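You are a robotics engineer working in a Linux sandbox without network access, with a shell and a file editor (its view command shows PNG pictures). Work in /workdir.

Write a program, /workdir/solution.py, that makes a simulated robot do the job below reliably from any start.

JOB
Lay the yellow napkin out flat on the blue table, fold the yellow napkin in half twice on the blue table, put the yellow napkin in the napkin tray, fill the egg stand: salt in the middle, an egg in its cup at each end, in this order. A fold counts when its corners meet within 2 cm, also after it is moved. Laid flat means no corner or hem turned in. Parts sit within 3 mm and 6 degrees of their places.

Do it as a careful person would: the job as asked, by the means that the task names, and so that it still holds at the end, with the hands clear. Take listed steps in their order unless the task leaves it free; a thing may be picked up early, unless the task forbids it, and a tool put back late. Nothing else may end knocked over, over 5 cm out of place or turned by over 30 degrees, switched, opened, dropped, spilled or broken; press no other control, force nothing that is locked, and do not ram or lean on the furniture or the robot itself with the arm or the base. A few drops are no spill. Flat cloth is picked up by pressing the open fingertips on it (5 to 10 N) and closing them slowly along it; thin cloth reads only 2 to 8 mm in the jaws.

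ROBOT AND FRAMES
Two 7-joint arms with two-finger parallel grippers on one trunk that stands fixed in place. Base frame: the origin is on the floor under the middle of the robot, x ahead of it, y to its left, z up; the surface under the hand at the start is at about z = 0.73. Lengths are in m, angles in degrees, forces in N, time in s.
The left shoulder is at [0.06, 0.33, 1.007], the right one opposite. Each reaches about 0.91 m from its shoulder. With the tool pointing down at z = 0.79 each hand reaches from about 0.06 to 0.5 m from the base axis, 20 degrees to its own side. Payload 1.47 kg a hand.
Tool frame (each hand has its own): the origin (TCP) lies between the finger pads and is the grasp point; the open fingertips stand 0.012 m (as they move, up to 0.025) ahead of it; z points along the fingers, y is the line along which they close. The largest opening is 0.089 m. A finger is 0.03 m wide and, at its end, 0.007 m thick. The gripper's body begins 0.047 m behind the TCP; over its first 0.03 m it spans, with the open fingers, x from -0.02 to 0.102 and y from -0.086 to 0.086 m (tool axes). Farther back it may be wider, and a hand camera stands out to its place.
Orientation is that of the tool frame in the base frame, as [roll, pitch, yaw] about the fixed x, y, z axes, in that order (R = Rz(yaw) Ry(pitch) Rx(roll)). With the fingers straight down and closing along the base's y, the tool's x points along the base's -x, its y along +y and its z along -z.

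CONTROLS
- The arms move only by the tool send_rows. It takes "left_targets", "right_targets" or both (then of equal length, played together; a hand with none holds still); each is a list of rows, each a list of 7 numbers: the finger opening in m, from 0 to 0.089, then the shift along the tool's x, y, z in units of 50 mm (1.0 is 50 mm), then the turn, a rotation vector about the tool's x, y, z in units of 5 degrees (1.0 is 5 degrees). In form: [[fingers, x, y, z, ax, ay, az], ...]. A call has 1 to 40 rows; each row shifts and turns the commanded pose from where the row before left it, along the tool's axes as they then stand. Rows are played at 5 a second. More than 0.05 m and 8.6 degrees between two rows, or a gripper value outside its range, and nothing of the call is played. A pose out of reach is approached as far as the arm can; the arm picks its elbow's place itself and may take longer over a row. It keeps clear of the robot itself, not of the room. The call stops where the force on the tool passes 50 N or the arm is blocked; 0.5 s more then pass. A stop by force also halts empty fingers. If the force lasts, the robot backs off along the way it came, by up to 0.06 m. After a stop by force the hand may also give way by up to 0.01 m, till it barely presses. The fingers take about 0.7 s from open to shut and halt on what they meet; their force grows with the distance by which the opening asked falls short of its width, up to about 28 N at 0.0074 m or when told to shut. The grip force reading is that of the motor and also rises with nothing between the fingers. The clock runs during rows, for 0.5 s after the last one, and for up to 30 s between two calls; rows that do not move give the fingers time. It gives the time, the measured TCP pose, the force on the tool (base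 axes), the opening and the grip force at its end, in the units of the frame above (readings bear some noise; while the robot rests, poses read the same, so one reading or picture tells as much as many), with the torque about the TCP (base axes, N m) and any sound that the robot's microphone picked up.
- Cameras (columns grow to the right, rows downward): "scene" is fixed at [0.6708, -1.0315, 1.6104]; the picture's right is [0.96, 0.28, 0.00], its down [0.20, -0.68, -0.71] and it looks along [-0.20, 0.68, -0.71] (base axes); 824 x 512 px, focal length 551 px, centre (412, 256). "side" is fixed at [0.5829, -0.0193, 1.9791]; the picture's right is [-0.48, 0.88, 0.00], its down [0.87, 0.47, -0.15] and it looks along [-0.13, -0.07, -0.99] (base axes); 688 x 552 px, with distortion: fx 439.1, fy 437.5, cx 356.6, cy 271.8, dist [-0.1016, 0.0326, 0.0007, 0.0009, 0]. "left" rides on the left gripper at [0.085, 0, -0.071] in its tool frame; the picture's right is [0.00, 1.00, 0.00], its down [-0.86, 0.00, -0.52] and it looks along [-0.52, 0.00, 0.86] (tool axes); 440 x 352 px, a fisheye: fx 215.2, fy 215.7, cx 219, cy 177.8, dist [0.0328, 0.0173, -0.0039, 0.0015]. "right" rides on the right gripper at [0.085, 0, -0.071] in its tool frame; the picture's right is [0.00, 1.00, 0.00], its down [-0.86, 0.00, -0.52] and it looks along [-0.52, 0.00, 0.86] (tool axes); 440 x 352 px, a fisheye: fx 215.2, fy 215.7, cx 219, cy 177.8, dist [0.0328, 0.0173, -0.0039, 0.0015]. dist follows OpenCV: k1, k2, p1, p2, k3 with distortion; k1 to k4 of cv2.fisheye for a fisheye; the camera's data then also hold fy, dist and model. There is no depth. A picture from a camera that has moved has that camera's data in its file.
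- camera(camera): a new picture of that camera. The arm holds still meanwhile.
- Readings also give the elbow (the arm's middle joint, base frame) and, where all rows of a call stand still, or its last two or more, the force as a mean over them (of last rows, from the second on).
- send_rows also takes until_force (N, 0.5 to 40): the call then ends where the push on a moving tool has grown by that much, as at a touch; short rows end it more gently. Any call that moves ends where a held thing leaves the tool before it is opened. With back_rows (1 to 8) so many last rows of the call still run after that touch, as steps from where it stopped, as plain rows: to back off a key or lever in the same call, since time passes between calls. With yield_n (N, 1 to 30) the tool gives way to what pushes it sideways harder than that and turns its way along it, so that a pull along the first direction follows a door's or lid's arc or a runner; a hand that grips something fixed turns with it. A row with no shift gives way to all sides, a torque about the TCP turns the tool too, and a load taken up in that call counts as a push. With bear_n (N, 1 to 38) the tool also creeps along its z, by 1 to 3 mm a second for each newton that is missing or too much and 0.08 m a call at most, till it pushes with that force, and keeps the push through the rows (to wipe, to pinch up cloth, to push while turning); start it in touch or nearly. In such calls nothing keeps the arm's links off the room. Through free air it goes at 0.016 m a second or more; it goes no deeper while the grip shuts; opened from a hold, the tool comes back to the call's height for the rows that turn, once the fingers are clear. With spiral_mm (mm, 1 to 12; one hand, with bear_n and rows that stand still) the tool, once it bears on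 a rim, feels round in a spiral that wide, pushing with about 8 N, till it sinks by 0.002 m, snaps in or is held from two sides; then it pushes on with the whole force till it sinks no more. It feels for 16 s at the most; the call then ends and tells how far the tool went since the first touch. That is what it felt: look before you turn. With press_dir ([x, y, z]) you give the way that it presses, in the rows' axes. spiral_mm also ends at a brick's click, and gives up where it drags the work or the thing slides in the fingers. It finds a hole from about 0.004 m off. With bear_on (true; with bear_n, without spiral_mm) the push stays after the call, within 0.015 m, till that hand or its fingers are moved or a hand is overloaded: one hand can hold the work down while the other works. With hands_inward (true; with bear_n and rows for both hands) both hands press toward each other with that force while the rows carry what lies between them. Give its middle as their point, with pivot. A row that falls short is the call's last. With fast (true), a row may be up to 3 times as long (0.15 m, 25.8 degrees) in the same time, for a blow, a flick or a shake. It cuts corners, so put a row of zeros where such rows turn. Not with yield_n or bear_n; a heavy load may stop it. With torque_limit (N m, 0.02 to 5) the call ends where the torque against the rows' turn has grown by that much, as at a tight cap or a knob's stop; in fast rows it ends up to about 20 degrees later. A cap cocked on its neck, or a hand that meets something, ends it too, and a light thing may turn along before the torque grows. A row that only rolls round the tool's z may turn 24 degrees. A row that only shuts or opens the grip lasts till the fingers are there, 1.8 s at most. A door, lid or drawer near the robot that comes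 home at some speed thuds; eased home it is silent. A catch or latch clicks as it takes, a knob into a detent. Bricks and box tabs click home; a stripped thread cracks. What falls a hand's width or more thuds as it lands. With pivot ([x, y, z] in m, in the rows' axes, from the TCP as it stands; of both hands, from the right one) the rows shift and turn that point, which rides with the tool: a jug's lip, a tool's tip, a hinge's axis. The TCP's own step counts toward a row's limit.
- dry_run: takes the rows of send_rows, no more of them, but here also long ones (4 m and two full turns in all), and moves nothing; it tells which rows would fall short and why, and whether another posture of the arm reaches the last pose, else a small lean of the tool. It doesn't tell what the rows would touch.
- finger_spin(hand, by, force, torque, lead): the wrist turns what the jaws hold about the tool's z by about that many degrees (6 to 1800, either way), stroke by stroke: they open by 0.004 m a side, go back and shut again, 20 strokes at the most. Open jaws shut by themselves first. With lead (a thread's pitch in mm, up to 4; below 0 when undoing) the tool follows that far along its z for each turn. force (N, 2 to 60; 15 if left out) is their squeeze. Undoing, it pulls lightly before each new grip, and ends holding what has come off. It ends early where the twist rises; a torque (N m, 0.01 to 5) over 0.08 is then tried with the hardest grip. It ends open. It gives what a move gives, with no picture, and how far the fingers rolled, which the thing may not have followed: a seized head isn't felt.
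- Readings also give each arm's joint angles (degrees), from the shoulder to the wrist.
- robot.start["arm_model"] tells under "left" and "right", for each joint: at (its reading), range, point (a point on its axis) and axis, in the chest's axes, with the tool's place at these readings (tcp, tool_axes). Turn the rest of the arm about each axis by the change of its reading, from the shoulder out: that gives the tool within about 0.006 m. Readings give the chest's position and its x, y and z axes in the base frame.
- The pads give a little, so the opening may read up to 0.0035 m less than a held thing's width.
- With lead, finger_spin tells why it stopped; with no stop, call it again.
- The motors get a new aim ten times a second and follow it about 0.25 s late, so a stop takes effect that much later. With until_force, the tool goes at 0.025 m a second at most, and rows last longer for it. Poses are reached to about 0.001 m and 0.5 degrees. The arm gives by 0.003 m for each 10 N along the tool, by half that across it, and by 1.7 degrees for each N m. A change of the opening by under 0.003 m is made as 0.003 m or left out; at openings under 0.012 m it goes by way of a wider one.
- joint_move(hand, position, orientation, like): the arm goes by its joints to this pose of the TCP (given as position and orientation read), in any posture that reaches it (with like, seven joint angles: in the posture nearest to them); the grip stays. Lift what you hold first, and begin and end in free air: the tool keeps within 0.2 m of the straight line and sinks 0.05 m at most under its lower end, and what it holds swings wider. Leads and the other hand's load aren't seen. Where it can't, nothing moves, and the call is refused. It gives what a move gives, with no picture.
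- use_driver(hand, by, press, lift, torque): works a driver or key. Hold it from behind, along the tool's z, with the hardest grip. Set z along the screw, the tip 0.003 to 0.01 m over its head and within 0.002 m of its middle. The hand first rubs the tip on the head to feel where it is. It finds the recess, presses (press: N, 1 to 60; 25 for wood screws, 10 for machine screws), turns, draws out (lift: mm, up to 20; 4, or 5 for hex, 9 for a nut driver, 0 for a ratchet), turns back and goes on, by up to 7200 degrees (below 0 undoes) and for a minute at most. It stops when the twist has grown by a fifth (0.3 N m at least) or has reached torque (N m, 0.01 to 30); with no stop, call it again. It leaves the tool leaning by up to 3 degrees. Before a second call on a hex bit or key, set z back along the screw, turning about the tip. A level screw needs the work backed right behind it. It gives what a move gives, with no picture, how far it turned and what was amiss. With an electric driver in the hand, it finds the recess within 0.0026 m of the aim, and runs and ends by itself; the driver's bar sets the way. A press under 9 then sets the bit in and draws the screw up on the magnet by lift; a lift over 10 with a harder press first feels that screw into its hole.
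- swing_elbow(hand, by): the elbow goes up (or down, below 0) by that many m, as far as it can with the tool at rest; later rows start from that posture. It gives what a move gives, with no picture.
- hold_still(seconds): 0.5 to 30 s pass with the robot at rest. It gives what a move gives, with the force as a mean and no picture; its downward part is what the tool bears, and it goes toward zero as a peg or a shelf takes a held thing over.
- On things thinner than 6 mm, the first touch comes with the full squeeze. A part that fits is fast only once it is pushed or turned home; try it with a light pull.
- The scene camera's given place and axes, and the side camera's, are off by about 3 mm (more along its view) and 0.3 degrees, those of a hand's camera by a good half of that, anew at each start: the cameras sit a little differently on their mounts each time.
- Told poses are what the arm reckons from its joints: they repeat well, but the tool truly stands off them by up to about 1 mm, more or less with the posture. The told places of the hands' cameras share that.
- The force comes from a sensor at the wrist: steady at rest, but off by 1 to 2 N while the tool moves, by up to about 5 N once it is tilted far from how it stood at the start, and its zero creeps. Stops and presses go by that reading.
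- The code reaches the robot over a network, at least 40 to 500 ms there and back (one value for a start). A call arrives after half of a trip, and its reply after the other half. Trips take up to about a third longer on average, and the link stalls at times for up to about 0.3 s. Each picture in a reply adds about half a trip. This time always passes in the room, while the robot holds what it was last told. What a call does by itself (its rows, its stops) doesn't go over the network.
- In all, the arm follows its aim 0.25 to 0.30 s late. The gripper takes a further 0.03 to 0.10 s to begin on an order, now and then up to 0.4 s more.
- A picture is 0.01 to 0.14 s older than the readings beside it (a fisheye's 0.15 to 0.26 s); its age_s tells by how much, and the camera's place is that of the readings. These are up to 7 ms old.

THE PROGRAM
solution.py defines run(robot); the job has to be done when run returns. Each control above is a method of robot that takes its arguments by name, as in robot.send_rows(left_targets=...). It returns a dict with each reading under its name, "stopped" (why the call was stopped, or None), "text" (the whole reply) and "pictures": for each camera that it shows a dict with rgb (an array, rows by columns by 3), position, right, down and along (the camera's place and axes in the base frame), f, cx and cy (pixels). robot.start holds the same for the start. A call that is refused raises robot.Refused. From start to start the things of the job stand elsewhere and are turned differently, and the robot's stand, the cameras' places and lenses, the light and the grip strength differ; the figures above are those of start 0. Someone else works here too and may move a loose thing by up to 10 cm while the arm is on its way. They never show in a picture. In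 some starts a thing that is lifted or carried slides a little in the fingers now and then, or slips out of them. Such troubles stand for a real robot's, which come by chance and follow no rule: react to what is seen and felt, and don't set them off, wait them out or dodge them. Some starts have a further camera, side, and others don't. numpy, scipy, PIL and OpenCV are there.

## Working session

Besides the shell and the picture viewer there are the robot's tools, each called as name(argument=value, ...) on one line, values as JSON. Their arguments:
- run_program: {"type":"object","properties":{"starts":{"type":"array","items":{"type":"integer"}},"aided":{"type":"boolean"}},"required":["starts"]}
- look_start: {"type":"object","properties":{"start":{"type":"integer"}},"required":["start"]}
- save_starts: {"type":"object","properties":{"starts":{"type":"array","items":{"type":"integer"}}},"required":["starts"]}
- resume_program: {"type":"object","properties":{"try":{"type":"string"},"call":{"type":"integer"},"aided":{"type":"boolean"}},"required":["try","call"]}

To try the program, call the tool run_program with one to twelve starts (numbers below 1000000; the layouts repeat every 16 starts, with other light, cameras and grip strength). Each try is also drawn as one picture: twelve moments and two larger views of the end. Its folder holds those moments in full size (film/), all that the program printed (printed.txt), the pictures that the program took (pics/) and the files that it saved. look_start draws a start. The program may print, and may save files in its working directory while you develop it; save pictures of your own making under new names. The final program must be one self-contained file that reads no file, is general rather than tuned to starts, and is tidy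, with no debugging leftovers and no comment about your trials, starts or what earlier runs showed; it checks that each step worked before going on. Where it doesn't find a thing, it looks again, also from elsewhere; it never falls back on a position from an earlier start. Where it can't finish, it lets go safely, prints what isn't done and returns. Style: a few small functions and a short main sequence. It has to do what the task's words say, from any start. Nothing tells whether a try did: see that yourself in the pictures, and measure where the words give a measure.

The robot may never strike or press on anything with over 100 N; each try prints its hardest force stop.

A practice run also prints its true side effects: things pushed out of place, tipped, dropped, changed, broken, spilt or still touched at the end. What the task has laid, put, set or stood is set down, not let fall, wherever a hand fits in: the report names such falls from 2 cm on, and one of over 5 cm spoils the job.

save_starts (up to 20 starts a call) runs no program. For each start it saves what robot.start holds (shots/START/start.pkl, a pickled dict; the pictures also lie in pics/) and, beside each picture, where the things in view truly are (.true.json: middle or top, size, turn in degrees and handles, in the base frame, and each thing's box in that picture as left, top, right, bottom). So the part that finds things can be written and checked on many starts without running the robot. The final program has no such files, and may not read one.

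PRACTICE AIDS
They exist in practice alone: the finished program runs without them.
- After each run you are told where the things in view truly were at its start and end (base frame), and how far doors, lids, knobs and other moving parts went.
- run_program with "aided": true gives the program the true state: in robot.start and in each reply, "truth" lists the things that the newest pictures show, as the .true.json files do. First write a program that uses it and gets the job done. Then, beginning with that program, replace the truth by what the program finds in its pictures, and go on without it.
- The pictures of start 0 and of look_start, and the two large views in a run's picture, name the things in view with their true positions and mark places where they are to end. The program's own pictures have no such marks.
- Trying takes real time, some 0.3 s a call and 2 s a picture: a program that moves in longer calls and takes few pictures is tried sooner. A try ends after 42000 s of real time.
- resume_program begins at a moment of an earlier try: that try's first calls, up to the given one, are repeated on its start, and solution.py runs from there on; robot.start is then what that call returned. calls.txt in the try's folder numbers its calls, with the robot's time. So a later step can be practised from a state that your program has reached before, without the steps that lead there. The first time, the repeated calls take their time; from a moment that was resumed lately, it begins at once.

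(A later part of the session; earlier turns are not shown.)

```bash
cd /workdir && for s in 64 65 66 67 68; do python3 dev/folds.py runs/040_start$s | grep -v "corners\|hung\|look \|lifted\| view \|PATCH\| close \|tips\| aim " | cut -c1-140; done
```

```text
== runs/040_start64
232.0 FLAT
232.0 SLIDE -2.682 [10, 5]
242.7 slid 465 (304,-22,1) (309,-347,4) (628,-355,2) (630,-28,8)
247.2 FOLD ([0.018, 0.018]), bite=0.026, reach=0.019) out 0.040 lane [0.274, -0.189] 0 span 0.296
247.2 before 465 (304,-22,1) (309,-347,4) (628,-355,2) (630,-28,8)
255.3 pinch [2.4, 2.4] [2.4, 2.4]
269.1 released 327 (319,-41,5) (320,-337,10) (317,-354,8) (313,-27,1)
271.1 HALF 6 [335, 165, 339, 167] [4, 5, 2, 5]
271.1 SLIDE -85 [73, 0]
285.0 slid 327 (611,-97,4) (315,-127,10) (297,-126,8) (622,-89,1)
289.8 FOLD ([0.022, 0.016]), bite=0.05, reach=0.032) out 0.040 lane [0.274, -0.189] 0 span 0.120
289.8 before 327 (611,-97,4) (315,-127,10) (297,-126,8) (622,-89,1)
299.1 pinch [8.4, 3.9] [8.4, 4.5]
306.4 FOLD ([0.022, 0.016]), bite=0.05, reach=0.032) out 0.040 lane [0.274, -0.189] 0 span 0.113
306.4 before 303 (599,-96,4) (316,-130,18) (311,-127,2) (611,-88,1)
316.3 pinch [3.3, 3.9] [3.3, 3.6]
329.9 released 41 (351,-109,15) (324,-140,15) (322,-129,3) (327,-133,1)
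331.8 QUARTER 28 [196, 144, 166, 159] [23, 6, 4, 0]
350.2 pinch [2.4] [2.4]
360.8 STOP stopped in row 6 (left hand): the arm was blocked
361.7 STOP stopped in row 2 (left hand): the arm was blocked (hand on something outside)
364.8 UNFOLD 170 247
377.5 pinch [4.5, 10.5] [2.1, 10.5]
404.7 pinch [2.1, 1.5] [2.1, 1.5]
432.6 pinch [3.3, 7.2] [2.1, 1.5]
451.8 FLAT
453.8 FOLD ([0.018, 0.018]), bite=0.026, reach=0.019) out 0.040 lane [0.274, -0.189] 0 span 0.293
453.8 before 461 (328,-13,13) (650,-24,13) (651,-342,1) (315,-335,1)
463.2 pinch [6.9, 2.1] [1.5, 2.1]
477.1 released 329 (342,-31,25) (331,-26,1) (322,-355,2) (336,-353,2)
478.9 HALF 9 [163, 342, 169, 332] [0, 2, 5, 4]
478.9 SLIDE -85 [56, 2]
492.8 slid 327 (616,-106,23) (620,-94,2) (294,-118,2) (298,-132,2)
497.6 FOLD ([0.022, 0.016]), bite=0.05, reach=0.032) out 0.040 lane [0.274, -0.189] 0 span 0.123
497.6 before 327 (616,-106,23) (620,-94,2) (294,-118,2) (298,-132,2)
506.9 pinch [2.7, 4.5] [2.7, 4.5]
521.1 released 37 (332,-85,1) (314,-114,8) (338,-86,7) (337,-90,5)
523.0 QUARTER 16 [159, 164, 174, 184] [4, 2, 2, 14]
532.5 IN TRAY 345 yaw -49.207 35.104 [-36, 362]
532.5 NUDGE [245, -106] -80.104
548.4 slid 38 (721,-206,1) (689,-192,8) (721,-212,6) (717,-211,4)
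554.1 IN TRAY 274 yaw -129.835 44.575 [212, 255]
554.1 STOW tray [430, -538] 5.590 cost 544 yaws -129.833 -129.408 final 45.001
568.0 pinch [3.9] [3.6]
577.4 stowed 39 (500,-463,7) (464,-448,8) (495,-459,10) (493,-456,10)
588.1 IN TRAY -16 yaw -124.212 50.045 [-6, -2]
588.1 in 39 (500,-463,7) (464,-448,8) (495,-459,10) (493,-456,10)
== runs/040_start65
223.7 FLAT
223.7 SLIDE 2.159 [10, -11]
233.9 slid 473 (726,-303,11) (716,29,3) (399,38,1) (404,-286,9)
238.2 FOLD ([0.018, 0.018]), bite=0.026, reach=0.019) out 0.040 lane [0.366, -0.135] 0 span 0.296
238.2 before 473 (726,-303,11) (716,29,3) (399,38,1) (404,-286,9)
246.6 pinch [2.1, 7.6] [2.1, 1.5]
260.1 released 332 (416,-311,1) (423,19,14) (426,20,18) (423,-300,13)
261.7 HALF 10 [165, 343, 166, 335] [0, 4, 2, 2]
261.7 SLIDE -85 [58, 10]
276.6 slid 332 (387,-63,1) (715,-41,14) (718,-43,18) (399,-69,13)
281.3 FOLD ([0.022, 0.016]), bite=0.05, reach=0.032) out 0.040 lane [0.366, -0.135] 0 span 0.126
281.3 before 332 (387,-63,1) (715,-41,14) (718,-43,18) (399,-69,13)
291.5 pinch [5.1, 8.7] [5.1, 8.0]
304.7 released 18 (431,-54,4) (416,-51,1) (419,-43,1) (418,-56,14)
306.7 QUARTER 7 [157, 171, 159, 174] [7, 3, 3, 6]
316.1 IN TRAY 353 yaw -51.151 24.130 [-72, 365]
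316.1 NUDGE [239, -79] -69.130
330.6 slid 20 (774,-116,4) (772,-102,2) (780,-101,1) (768,-108,15)
341.5 IN TRAY 281 yaw -117.048 48.165 [169, 296]
341.5 STOW tray [560, -498] 14.788 cost 3.165 yaws -117.051 -120.216 final 44.997
356.8 pinch [7.6] [2.9]
365.8 stowed 27 (581,-406,10) (594,-404,7) (602,-403,7) (579,-406,20)
372.2 IN TRAY 148 yaw -113.411 82.355 [55, 149]
372.2 STOW tray [489, -650] 74.234 cost 86.551 yaws -113.123 -150.507 final 45.259
386.1 pinch [2.5] [2.5]
390.4 STOP stopped in row 19 (right hand): the force on the tool passed its limit at 50 N (the readings are from after the stop)
395.7 stowed 58 (342,-706,-729) (333,-731,-729) (333,-758,-727) (368,-712,-729)
404.0 SHORT {'left': [-0.0, 0.292, 0.0], 'right': [0.001, 0.454, 0.002]} ['right hand out of reach, approached as far as the arm can: row 1 
412.2   File "solution.py", line 1610, in stow     outline = view_napkin(arms, table, arms.position('right')[:2])   File "solution.py", line
== runs/040_start66
261.7 FLAT
264.2 FOLD ([0.018, 0.018]), bite=0.026, reach=0.019) out 0.040 lane [0.32, -0.067] 0 span 0.296
264.2 before 455 (671,-230,14) (361,-231,1) (351,93,1) (679,91,9)
272.1 pinch [1.9, 1.9] [1.9, 1.9]
285.8 released 326 (365,-233,1) (368,-227,2) (348,88,1) (357,93,1)
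290.9 HALF 12 [330, 159, 345, 160] [3, 11, 5, 6]
290.9 SLIDE -85 [84, 2]
304.9 slid 327 (342,-19,2) (348,-21,3) (662,28,1) (667,20,1)
309.6 FOLD ([0.022, 0.016]), bite=0.05, reach=0.032) out 0.040 lane [0.32, -0.067] 0 span 0.102
309.6 before 327 (342,-19,2) (348,-21,3) (662,28,1) (667,20,1)
319.0 pinch [4.3, 7.3] [2.7, 4.1]
320.2 SHORT {'left': [0.136, -0.014, -0.232], 'right': [0.143, -0.019, -0.234]} ['left hand out of reach, approached as far as the arm can: 
321.1 SHORT {'left': [-0.031, -0.014, 0.022], 'right': [-0.014, -0.015, -0.006]} ['right hand out of reach, approached as far as the arm can
322.4 SHORT {'left': [0.02, -0.012, 0.052], 'right': [0.029, -0.016, 0.027]} ['right hand out of reach, approached as far as the arm can: ro
324.4 SHORT {'left': [0.002, 0.002, 0.002], 'right': [0.02, -0.007, 0.012]} ['right hand out of reach, approached as far as the arm can: row
325.6 STOP stopped in row 4 (left hand): the arm was blocked (hand on the other arm)
325.6 released 278 (376,-21,1) (406,-17,22) (643,36,1) (650,25,1)
330.1 FOLD ([0.022, 0.016]), bite=0.05, reach=0.032) out 0.040 lane [0.32, -0.067] 0 span 0.092
330.1 before 278 (376,-21,1) (406,-17,22) (643,36,1) (650,25,1)
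333.1 STOP stopped in row 5 (left hand): the arm was blocked (hand on the other arm)
333.1 BLOCKED [array([0, 7, 16    ]), array([-8.95066702e-05, -7.10059001e-03,  1.68000000e-02])]
336.2 SHORT {'left': [-0.001, -0.014, 0.011], 'right': [-0.003, 0.017, 0.002]} []
341.5 FOLD ([0.022, 0.016]), bite=0.05, reach=0.032) out 0.040 lane [0.32, -0.067] 0 span 0.093
341.5 before 278 (376,-21,1) (410,-20,20) (643,36,1) (650,25,1)
344.3 STOP stopped in row 5 (left hand): the arm was blocked (hand on the other arm)
344.3 BLOCKED [array([1, 7, 12    ]), array([ 1, -7,  13     ])]
347.5 SHORT {'left': [0.002, -0.014, 0.011], 'right': [-0.002, 0.017, 0.0]} []
351.5 FOLD ([0.022, 0.016]), bite=0.05, reach=0.032) out 0.040 lane [0.32, -0.067] 0 span 0.091
351.5 before 278 (376,-21,1) (410,-20,20) (643,36,1) (650,25,1)
354.1 STOP stopped in row 4 (left hand): the arm was blocked (hand on the other arm)
354.1 BLOCKED [array([1, 8, 14    ]), array([ 1 , -7,  16    ])]
357.3 SHORT {'left': [-0.001, -0.016, 0.011], 'right': [-0.004, 0.017, -0.001]} []
359.1 QUARTER 140 [160, 308, 158, 304] [24, 8, 3, 4]
359.1     spread(arms, table, patch, outline, *choose_bar(arms, table, patch, outline, choices, False), force=4)                            
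== runs/040_start67
160.6 FLAT
160.6 SLIDE -2.001 [15, -18]
172.0 slid 460 (671,-13,1) (350,-22,4) (353,-345,13) (674,-335,1)
177.0 FOLD ([0.018, 0.018]), bite=0.026, reach=0.019) out 0.040 lane [0.318, -0.181] 0 span 0.285
177.0 before 460 (671,-13,1) (350,-22,4) (353,-345,13) (674,-335,1)
186.7 pinch [2.0, 2.0] [2.0, 2.0]
202.8 released 328 (382,-8,3) (386,-7,5) (369,-330,15) (376,-335,7)
204.8 HALF 11 [152, 344, 161, 335] [6, 5, 8, 4]
204.8 SLIDE -85 [59, -11]
219.9 slid 331 (666,-96,4) (668,-100,4) (343,-113,14) (338,-121,7)
225.5 FOLD ([0.022, 0.016]), bite=0.029, reach=0.021) out 0.040 lane [0.318, -0.181] 0 span 0.102
225.5 before 331 (666,-96,4) (668,-100,4) (343,-113,14) (338,-121,7)
234.4 pinch [3.1, 3.9] [3.1, 3.9]
236.1 SHORT {'left': [0.112, -0.009, -0.252], 'right': [0.117, -0.011, -0.249]} ['left hand out of reach, approached as far as the arm can: 
237.2 SHORT {'left': [-0.048, -0.009, 0.003], 'right': [-0.043, -0.011, 0.006]} ['left hand out of reach, approached as far as the arm can: 
239.4 SHORT {'left': [-0.001, -0.019, 0.033], 'right': [-0.008, -0.025, 0.05]} ['right hand out of reach, approached as far as the arm can: 
241.1 SHORT {'left': [0.003, 0.004, 0.0], 'right': [0.001, -0.008, 0.02]} ['right hand out of reach, approached as far as the arm can: row 2
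244.7 SHORT {'left': [0.003, 0.001, -0.059], 'right': [0.001, -0.002, -0.038]} ['left hand out of reach, approached as far as the arm can: r
244.7 released 326 (661,-94,4) (662,-98,5) (337,-118,15) (339,-130,1)
246.8 SHORT {'left': [-0.004, -0.025, 0.01], 'right': [0.0, 0.016, 0.008]} []
253.5 FOLD ([0.022, 0.016]), bite=0.029, reach=0.021) out 0.040 lane [0.318, -0.181] 0 span 0.108
253.5 before 326 (661,-94,4) (662,-98,5) (337,-118,15) (339,-130,1)
262.9 pinch [7.3, 5.3] [2.8, 4.5]
278.1 released 30 (375,-81,5) (379,-77,7) (364,-78,24) (371,-94,0)
280.1 QUARTER 9 [174, 155, 169, 166] [9, 1, 1, 0]
290.9 IN TRAY 348 yaw -46.439 48.146 [-168, 360]
290.9 NUDGE [10, -69] -23.146
303.3 slid 26 (418,-131,5) (423,-128,7) (409,-123,22) (407,-138,1)
309.5 IN TRAY 287 yaw -69.776 24.745 [-158, 292]
309.5 STOW tray [605, -517] 85.479 cost 21.290 yaws -69.822 -49.570 final 44.951
323.8 pinch [2.8] [2.8]
333.3 stowed 30 (550,-429,12) (554,-426,15) (537,-446,29) (538,-447,8)
347.3 IN TRAY 276 yaw -51.123 39.318 [294, 135]
347.3 STOW tray [316, -652] -441 cost 130.317 yaws -51.412 -135.817 final 44.624
361.4 pinch [6.4] [2.8]
372.4 stowed 132 (220,-663,-728) (219,-675,-729) (281,-601,-729) (314,-584,-722)
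386.5   File "solution.py", line 1610, in stow     outline = view_napkin(arms, table, arms.position('right')[:2])   File "solution.py", line
== runs/040_start68
147.8 SHORT {'left': [-0.001, 0.0, 0.0], 'right': [-0.016, -0.011, -0.001]} ['right hand out of reach, approached as far as the arm can: row
196.3 FLAT
198.8 FOLD ([0.018, 0.018]), bite=0.026, reach=0.019) out 0.040 lane [0.414, -0.107] 0 span 0.294
198.8 before 467 (454,-267,1) (786,-251,8) (770,72,3) (440,62,1)
207.8 pinch [1.9, 8.0] [1.9, 1.6]
222.3 released 327 (438,-260,2) (449,-261,1) (458,64,1) (458,66,2)
224.3 HALF 10 [167, 343, 166, 336] [1, 3, 3, 7]
224.3 SLIDE -85 [80, -13]
238.6 slid 326 (432,-36,2) (432,-47,1) (751,-6,1) (755,-6,1)
243.7 FOLD ([0.022, 0.016]), bite=0.029, reach=0.021) out 0.040 lane [0.414, -0.107] 0 span 0.120
243.7 before 326 (432,-36,2) (432,-47,1) (751,-6,1) (755,-6,1)
252.3 pinch [1.9, 1.9] [1.9, 1.9]
266.8 released 130 (444,-36,3) (548,-87,1) (424,-125,3) (458,-31,11)
268.8 QUARTER 43 [211, 183, 191, 166] [9, 14, 4, 0]
287.0 pinch [6.7, 6.4] [1.9, 2.6]
315.9 pinch [1.9, 6.7] [1.9, 1.9]
351.2 pinch [1.9, 6.1] [1.9, 3.2]
381.7 pinch [5.1, 4.8] [1.9, 1.6]
411.9 pinch [1.9, 1.3] [1.9, 1.3]
428.1 FLAT
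430.6 FOLD ([0.018, 0.018]), bite=0.026, reach=0.019) out 0.040 lane [0.414, -0.107] 0 span 0.289
430.6 before 466 (777,61,10) (770,-267,3) (441,-262,8) (449,65,7)
439.5 pinch [4.5, 7.7] [1.9, 1.6]
453.9 released 332 (453,77,1) (446,-253,9) (442,-255,14) (456,64,22)
455.9 HALF 10 [169, 343, 170, 337] [2, 3, 5, 0]
455.9 SLIDE -85 [80, -19]
470.1 slid 330 (757,0,1) (433,-45,9) (430,-41,13) (747,-9,22)
475.2 FOLD ([0.022, 0.016]), bite=0.029, reach=0.021) out 0.040 lane [0.414, -0.107] 0 span 0.119
475.2 before 330 (757,0,1) (433,-45,9) (430,-41,13) (747,-9,22)
484.3 pinch [1.9, 2.6] [1.9, 2.6]
499.7 released 58 (449,-35,1) (479,-7,13) (467,-8,28) (486,10,1)
501.7 QUARTER 17 [155, 181, 180, 185] [8, 1, 6, 9]
511.5 IN TRAY 361 yaw -57.552 20.967 [-186, 346]
511.5 NUDGE [-23, -131] 12.033
524.9 slid 58 (418,-183,1) (440,-149,11) (426,-152,25) (444,-131,1)
534.1 IN TRAY 263 yaw -44.398 34.031 [-209, 218]
534.1 STOW tray [720, -430] 11.570 cost 26.358 yaws -44.445 -39.477 final 38.953
548.0 pinch [6.1] [2.9]
557.3 stowed 59 (626,-418,10) (641,-392,15) (626,-399,27) (642,-361,7)
571.0 IN TRAY 265 yaw -32.672 49.107 [296, 16]
571.0 STOW tray [427, -442] 98.221 cost 219.680 yaws -32.723 -127.502 final 44.277
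584.5 pinch [3.2] [3.2]
597.8 stowed 221 (341,-395,-729) (360,-402,-728) (380,-290,-726) (475,-490,-729)
604.3 SHORT {'left': [-0.0, 0.0, -0.001], 'right': [-0.002, -0.074, 0.0]} ['right hand out of reach, approached as far as the arm can: row 3
609.2   File "solution.py", line 1610, in stow     outline = view_napkin(arms, table, arms.position('right')[:2])   File "solution.py", line
```

```bash
cd /workdir; ls; wc -l src/*
```

```text
bak
build.sh
dev
exp
mont.py
pics
plot_layouts.py
runs
shots
solution.py
src
start0
v
x.sh
   51 src/a_head.py
  133 src/b_arms.py
   98 src/c_vision.py
  216 src/d_things.py
  364 src/e_place.py
  179 src/f_napkin.py
  269 src/g_cloth.py
  301 src/h_fold.py
  132 src/y_debug.py
   22 src/z_main.py
 1765 total
```

```bash
cd /workdir; cat src/g_cloth.py
```

```text
# ---------------------------------------------------------------- handling cloth

HELD = 0.0011           # the jaws read more than this with cloth between them
MARGIN = 0.008          # from the cloth's edge to the finger that starts outside it
HEM_BITE = 0.026
# Ways to let go: the opening, then the hand's distances from the end and its heights as it leaves.
STROKE = 0.03, (-0.013, 0.003), (-0.05, 0.003), (-0.05, 0.04), (-0.05, 0.11)
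LOOSEN = 0.045, (-0.019, 0.004), (-0.019, 0.012), (-0.019, 0.04), (-0.019, 0.11)
LEANS = Rotation.from_euler('YX', sorted(itertools.product(range(-25, 46, 5), (0, -4, 4, -8, 8)),
                                         key=lambda lean: abs(lean[0]) + 4 * abs(lean[1])), degrees=True).as_matrix()


def tips_at(xy, height, axes, opening):
    """The pose that puts the fingertips over this place, with the hand's lowest point so high above the table."""
    p = at(xy, 0) - TIPS * axes[:, 2]
    return p + UP * (TABLE + height - hand_points(p, axes, opening)[:, 2].min()), axes, opening


class Grip:
    """A pinch across the cloth's edge: one finger starts just outside it, the other stands a bite inside."""

    def __init__(self, hand, site, yaw, bite):
        self.hand, self.site, self.yaw, self.bite = hand, site, yaw, bite
        self.opening, self.start, self.xy = bite + MARGIN, site.xy + site.inward * (bite - MARGIN) / 2, site.xy + site.inward * bite
        self.beyond, choices = self.xy + 0.3 * self.opening * site.inward, down(yaw) @ LEANS
        reached = np.all([in_reach(hand, at(xy, TABLE) - TIPS * choices[..., 2], choices) for xy in (self.start, self.beyond)], 0)
        self.axes, self.reached = choices[reached.argmax()], reached.any()

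    def pose(self, xy, height, opening):
        """The hand over this place; of leaning fingers, the low corners count."""
        return tips_at(xy - self.axes[:2, 0] * np.clip(-0.03 * self.axes[2, 0], -0.01, 0.01), height, self.axes, opening)

    def open(self, height):
        return self.pose(self.start, height, self.opening)

    def shut(self, height):
        return self.pose(self.xy, height, 0.0)

    def lifted(self):
        return self.pose(self.beyond, 0.025, 0.0)

    def cost(self, table):
        room, outer = table.leeway(hand_points(*self.open(0))), self.site.xy - MARGIN * self.site.inward
        if not self.reached or room < 0.002 or outer[0] < table.front + 0.006:
            return np.inf
        return 4 * abs(self.axes[2, 1]) + 0.6 * abs(self.axes[2, 0]) + 60 * max(0, 0.009 - room)


def grips_at(table, hand, site, bite):
    """The ways in which this hand can pinch at a site, each with its cost."""
    yaws = SIDE[hand] * ((SIDE[hand] * (bearing(site.inward) + 90) + 5) % 180 - 5 + np.array([0, 180]))
    grips = [Grip(hand, site, yaw, bite) for yaw in yaws if abs(yaw) < 335 and wrist_allows(hand, site.xy, yaw)]
    return [(cost, grip) for cost, grip in ((grip.cost(table), grip) for grip in grips) if cost < np.inf]


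class Bar:
    """One or two grips that move as a whole; facing along its yaw, the left hand is on the left."""

    def __init__(self, grips, yaw=None):
        self.grips, self.hands = grips, [g.hand for g in grips]
        self.middle, self.span = np.mean([g.xy for g in grips], 0), np.linalg.norm(grips[0].xy - grips[-1].xy)
        self.yaw = (bearing(grips[0].xy - grips[1].xy) + 90) % 360 - 180 if yaw is None else yaw

    def each(self, pose):
        return {g.hand: pose(g) for g in self.grips}

    def pose(self, middle, height, yaw, opening=0.0):
        """The hands with the bar's middle over this place."""
        def pose(g):
            xy = middle + turn(UP, yaw - self.yaw)[:2, :2] @ unit(g.xy - self.middle) * self.span / 2
            return tips_at(xy, height, reaching(g.hand, at(xy, TABLE + TIPS + height), g.yaw + yaw - self.yaw), opening)
        return self.each(pose)

    def can_turn(self, yaw, xy):
        return all(-8 < SIDE[g.hand] * (g.yaw + yaw - self.yaw) < 335 and wrist_allows(g.hand, xy, g.yaw + yaw - self.yaw) for g in self.grips)

    def laying(self, end, yaw, way, path, release, floor=0.0):
        """Poses that lead along this way to the end and let go there."""
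        opening, *leaving = release
        return [self.pose(end - back * way, floor + height, yaw, width)
                for steps, width in (((*path, (0, 0.005)), 0.0), (leaving, opening)) for back, height in steps]

    def can(self, arms, table, legs):
        """Whether the hands reach the cloth and then these poses, clear of each other and of the things."""
        above, on = (self.each(lambda g: g.open(height)) for height in (0.12, 0))
        return all(is_clear(table, leg) for leg in (on, *legs)) and arms.can(above, on, self.each(Grip.lifted), *legs[:-3])


def is_clear(table, poses):
    """Whether hands in these poses are clear of the things and of each other."""
    bodies = [hand_points(*pose) for pose in poses.values()]
    return table.leeway(np.concatenate(bodies)) > 0.002 and (len(bodies) == 1 or spatial.distance.cdist(*bodies).min() > 0.012)


def holding(arms, hands):
    return [h for h in hands if arms.width(h) > HELD]


def let_go(arms, hands):
    arms.move({'rows': 2, **{h: (None, None, 0.035) for h in hands}}, {'step': 0.02, **{h: (arms.position(h) + UP * 0.04,) for h in hands}},
              {h: (at(arms.position(h), max(CLEAR, arms.position(h)[2] + 0.04)),) for h in hands})


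def approach(arms, patch, bar):
    """Brings the bar's hands over their sites, and the other hand out of the way. Gives whether they got there."""
    make_room(arms, patch, bar)
    return not arms.travel(bar.each(lambda g: g.open(0.12)))


def make_room(arms, patch, bar):
    for hand in set(HANDS) - set(bar.hands):
        arms.travel({hand: (at(arms.position(hand), max(arms.position(hand)[2] + 0.03, CLEAR)), None, OPEN)}, {hand: aside(hand, patch.centre)})


def bear_down(arms, poses, force):
    """Lowers the hands to poses on the table and presses; False, with the hands raised, if they meet something on the way."""
    def lifted(height):
        return {h: (p + UP * height, *rest) for h, (p, *rest) in poses.items()}
    if not arms.move(lifted(0.03)):
        arms.move(lifted(0.004), step=0.005, until_force=8)
    if max(np.linalg.norm(arms.position(h) - pose[0]) for h, pose in poses.items()) > 0.013:
        log('BLOCKED', [arms.position(h) - pose[0] for h, pose in poses.items()])
        arms.move(lifted(0.12))
        return False
    arms.move({'rows': 5, **{h: () for h in poses}}, bear_n=force)
    return True


def pinch(arms, bar, force=10, widest=None):
    """Presses on the cloth, gathers it between the fingers and lifts it a little. Gives the grips that failed, and then lets go."""
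    if not bear_down(arms, bar.each(lambda g: g.open(0)), force):
        return bar.grips
    closing = bar.each(lambda g: (arms.position(g.hand) + at(g.xy - g.start, 0), None, 0.0))
    arms.move({'rows': round(bar.grips[0].opening / 0.005), **closing}, bear_n=force)
    widths = np.array([arms.width(h) for h in bar.hands])
    arms.move(bar.each(lambda g: g.lifted()[:1]), step=0.012)
    log('pinch', [(g.hand[0], np.round(g.xy, 3).tolist(), round(g.yaw), np.round(g.axes[2, :2], 2).tolist()) for g in bar.grips], widths, np.array([arms.width(h) for h in bar.hands]))
    failed = [g for g in bar.grips if not HELD < arms.width(g.hand) < (widest or {}).get(g.hand, 0.02)]
    if failed:
        arms.move(bar.each(lambda g: g.shut(0.012)[:2]), step=0.015)
        arms.move({**bar.each(lambda g: g.open(0.012)), 'rows': 4}, {**bar.each(lambda g: g.open(0.04)), 'step': 0.02}, bar.each(lambda g: g.open(0.12)))
    return failed


def lifting(bar, over, goal, yaw, hang):
    """Poses that raise the napkin over this place and take it, turning, to the goal."""
    stages = (0.7 * bar.middle + 0.3 * over, 0.4, 0), (0.3 * bar.middle + 0.4 * over + 0.3 * goal, 0.8, 0.25), ((over + goal) / 2, 1, 0.6), (goal, 1, 1)
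    return [bar.pose(xy, share * (hang + 0.01), bar.yaw + part * (yaw - bar.yaw)) for xy, share, part in stages]


def stretch(arms, bar, middle, height, yaw, span):
    """Draws the hands apart to this span, or till the cloth between them is taut."""
    if span > bar.span + 0.006:
        bar.span = span
        arms.move(bar.pose(middle, height, yaw), step=0.005, until_force=2)
        tips = [arms.position(h) + TIPS * arms.axes(h)[:, 2] for h in HANDS]
        bar.span = min(span, np.linalg.norm(tips[0] - tips[1]) - 0.005 * bool(arms.state['stopped']))
    log('stretched', bar.span, [arms.width(h) for h in HANDS])


def lay(arms, legs):
    *path, end, opened, stroked, raised, clear = legs
    arms.move(*path, {**end, 'step': 0.015}, {'rows': 1}, step=0.035)
    log('tips', np.array([arms.position(h) + TIPS * arms.axes(h)[:, 2] for h in end]), [arms.width(h) for h in end])
    arms.move({**opened, 'rows': 2}, {'rows': 1})
    arms.move({**stroked, 'step': 0.01}, {**raised, 'step': 0.02}, clear)


# ---------------------------------------------------------------- laying the napkin out

def spreading(table, patch, bar, whole, toward):
    """How far the napkin hangs from this bar, where the bar starts to lay it in the patch, and its poses from there.

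    It is laid toward the robot, or else away from it, so that its free end is drawn over the table's front edge.
    """
    hang = np.hypot(CLOTH, 0 if whole else CLOTH - 2 * INSET - bar.span) - bar.grips[0].bite
    side = sum(SIDE[g.hand] * g.site.corner for g in bar.grips) * max(0, 0.12 - bar.span / 2) * (bar.span > 0)
    if toward:
        way, end = -patch.away, patch.point(0.025 - CLOTH / 2, 0)
        path = (hang + 0.04, hang + 0.01), (hang - 0.04, hang - 0.04), (0.04, 0.03)
    else:
        way, end = patch.away, patch.point(min(hang + 0.01 - CLOTH / 2, 0.76 - patch.centre[0]), side)
        back = min(hang + 0.08, end[0] - table.front + 0.04)
        path = (back, hang + 0.01), (back - 0.02, hang - 0.08), (0.04, 0.03)
    trails_inward = cloth_ahead(bar) * (way @ patch.away) < 0
    return hang, end - path[0][0] * way, bar.laying(end, patch.yaw, way, path, LOOSEN if trails_inward else STROKE)


def cloth_ahead(bar):
    """1 if the cloth lies ahead of the bar's grips, -1 if it lies behind them."""
    return np.mean([g.site.inward for g in bar.grips], 0) @ heading(bar.yaw)


def bars(table, patch, outline, avoid, chance):
    """Ways to take hold of the napkin: (how much it promises to open it, the bar, whether that holds a whole hem)."""
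    sites, bite = outline.sites(), 0.04 if outline.spread < 0.35 else 0.032 if outline.spread < 0.75 else HEM_BITE
    luck = [chance() - 1.5 * sum(np.linalg.norm(s.xy - xy) < 0.02 for xy in avoid)
            - 0.4 * ramp((s.xy - patch.centre) @ patch.away, 0.06, 0.14) * (1 - s.corner) for s in sites]
    options = {h: [grips_at(table, h, site, bite) for site in sites] for h in HANDS}
    for i, j in itertools.combinations(range(len(sites)), 2):
        if 0.12 < np.linalg.norm(sites[i].xy - sites[j].xy) < 0.35:
            worth, whole = outline.worth(sites[i], sites[j])
            for left, right in ((i, j), (j, i)):
                for (cost, a), (more, b) in itertools.product(options['left'][left], options['right'][right]):
                    bar = Bar([a, b])
                    roomy = bar.span > 0.115 + 0.09 * ramp(abs(bar.yaw), 40, 80) and abs(bar.yaw) < 115
                    if roomy and bar.can_turn(patch.yaw, patch.centre):
                        yield worth + luck[i] + luck[j] - cost - more - abs(bar.yaw) / 200 - 0.2 * whole * cloth_ahead(bar), bar, whole
    for hand, (i, site) in itertools.product(HANDS, enumerate(sites)):
        for cost, grip in options[hand][i]:
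            yield 0.8 * site.corner + 0.3 * site.tip + luck[i] - cost - 0.5, Bar([grip], patch.yaw), False


def choose_bar(arms, table, patch, outline, choices, may_come_back):
    """The best of these bars that the arms can work, whether it holds a whole hem, and whether to lay toward the robot."""
    budget = {1: 8, 2: 24}
    for merit, bar, whole in sorted(choices, key=lambda choice: -choice[0]):
        toward = may_come_back and whole and cloth_ahead(bar) > 0.5
        if budget[len(bar.grips)] and is_clear(table, bar.each(lambda g: g.open(0))):
            budget[len(bar.grips)] -= 1
            hang, start, legs = spreading(table, patch, bar, whole, toward)
            if bar.can(arms, table, lifting(bar, outline.middle, start, patch.yaw, hang) + legs):
                log('BAR', merit, 'whole' if whole else '', 'toward' if toward else '', round(bar.yaw), bar.span, [round(float(g.site.corner), 2) for g in bar.grips], 'facing', cloth_ahead(bar), budget)
                mark(outline, bar)
                return bar, whole, toward
    raise Failed('there is no room to take hold of the napkin')


def spread(arms, table, patch, outline, bar, whole=False, toward=False, force=10):
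    """Lifts the napkin, draws it taut and lays it down. Gives the grips that failed to take hold."""
    failed = pinch(arms, bar, force) if approach(arms, patch, bar) else bar.grips
    if failed:
        return failed
    hang, start, _ = spreading(table, patch, bar, whole, toward)
    arms.move(*lifting(bar, outline.middle, start, patch.yaw, hang), step=0.04)
    if len(holding(arms, bar.hands)) == 2:
        stretch(arms, bar, start, hang + 0.01, patch.yaw, CLOTH - 2 * INSET if whole else min(bar.span + 0.2, CLOTH - 0.012))
    lay_down(arms, table, patch, bar, whole, toward)
    return []


def lay_down(arms, table, patch, bar, whole, toward):
    """Lays the napkin in the patch with those of the bar's hands that still hold it."""
    held = [g for g in bar.grips if g.hand in holding(arms, bar.hands)]
    if not held:
        return let_go(arms, bar.hands)
    if len(held) < len(bar.grips):
        log('LOST ONE')
        bar, whole, toward = Bar(held, bar.yaw), False, False
        make_room(arms, patch, bar)
    lay(arms, spreading(table, patch, bar, whole, toward)[2])


def lay_flat(arms, table, patch, outline):
    """Spreads the napkin again and again till it lies flat; gives its outline."""
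    avoid, toward, rng = [], False, np.random.default_rng(0)
    for attempt in range(9):
        if outline.is_flat(0.002 * max(0, attempt - 3)):
            return outline
        choices = bars(table, patch, outline, avoid, lambda: rng.uniform(0, 0.2))
        bar, whole, toward = choose_bar(arms, table, patch, outline, choices, not toward)
        failed = spread(arms, table, patch, outline, bar, whole, toward)
        avoid, toward = (avoid + [g.site.xy for g in failed], False) if failed else ([], toward)
        outline = view_napkin(arms, table, patch.centre)
    if not outline.is_flat(0.012):
        raise Failed('the napkin does not lie flat')
    return outline
```

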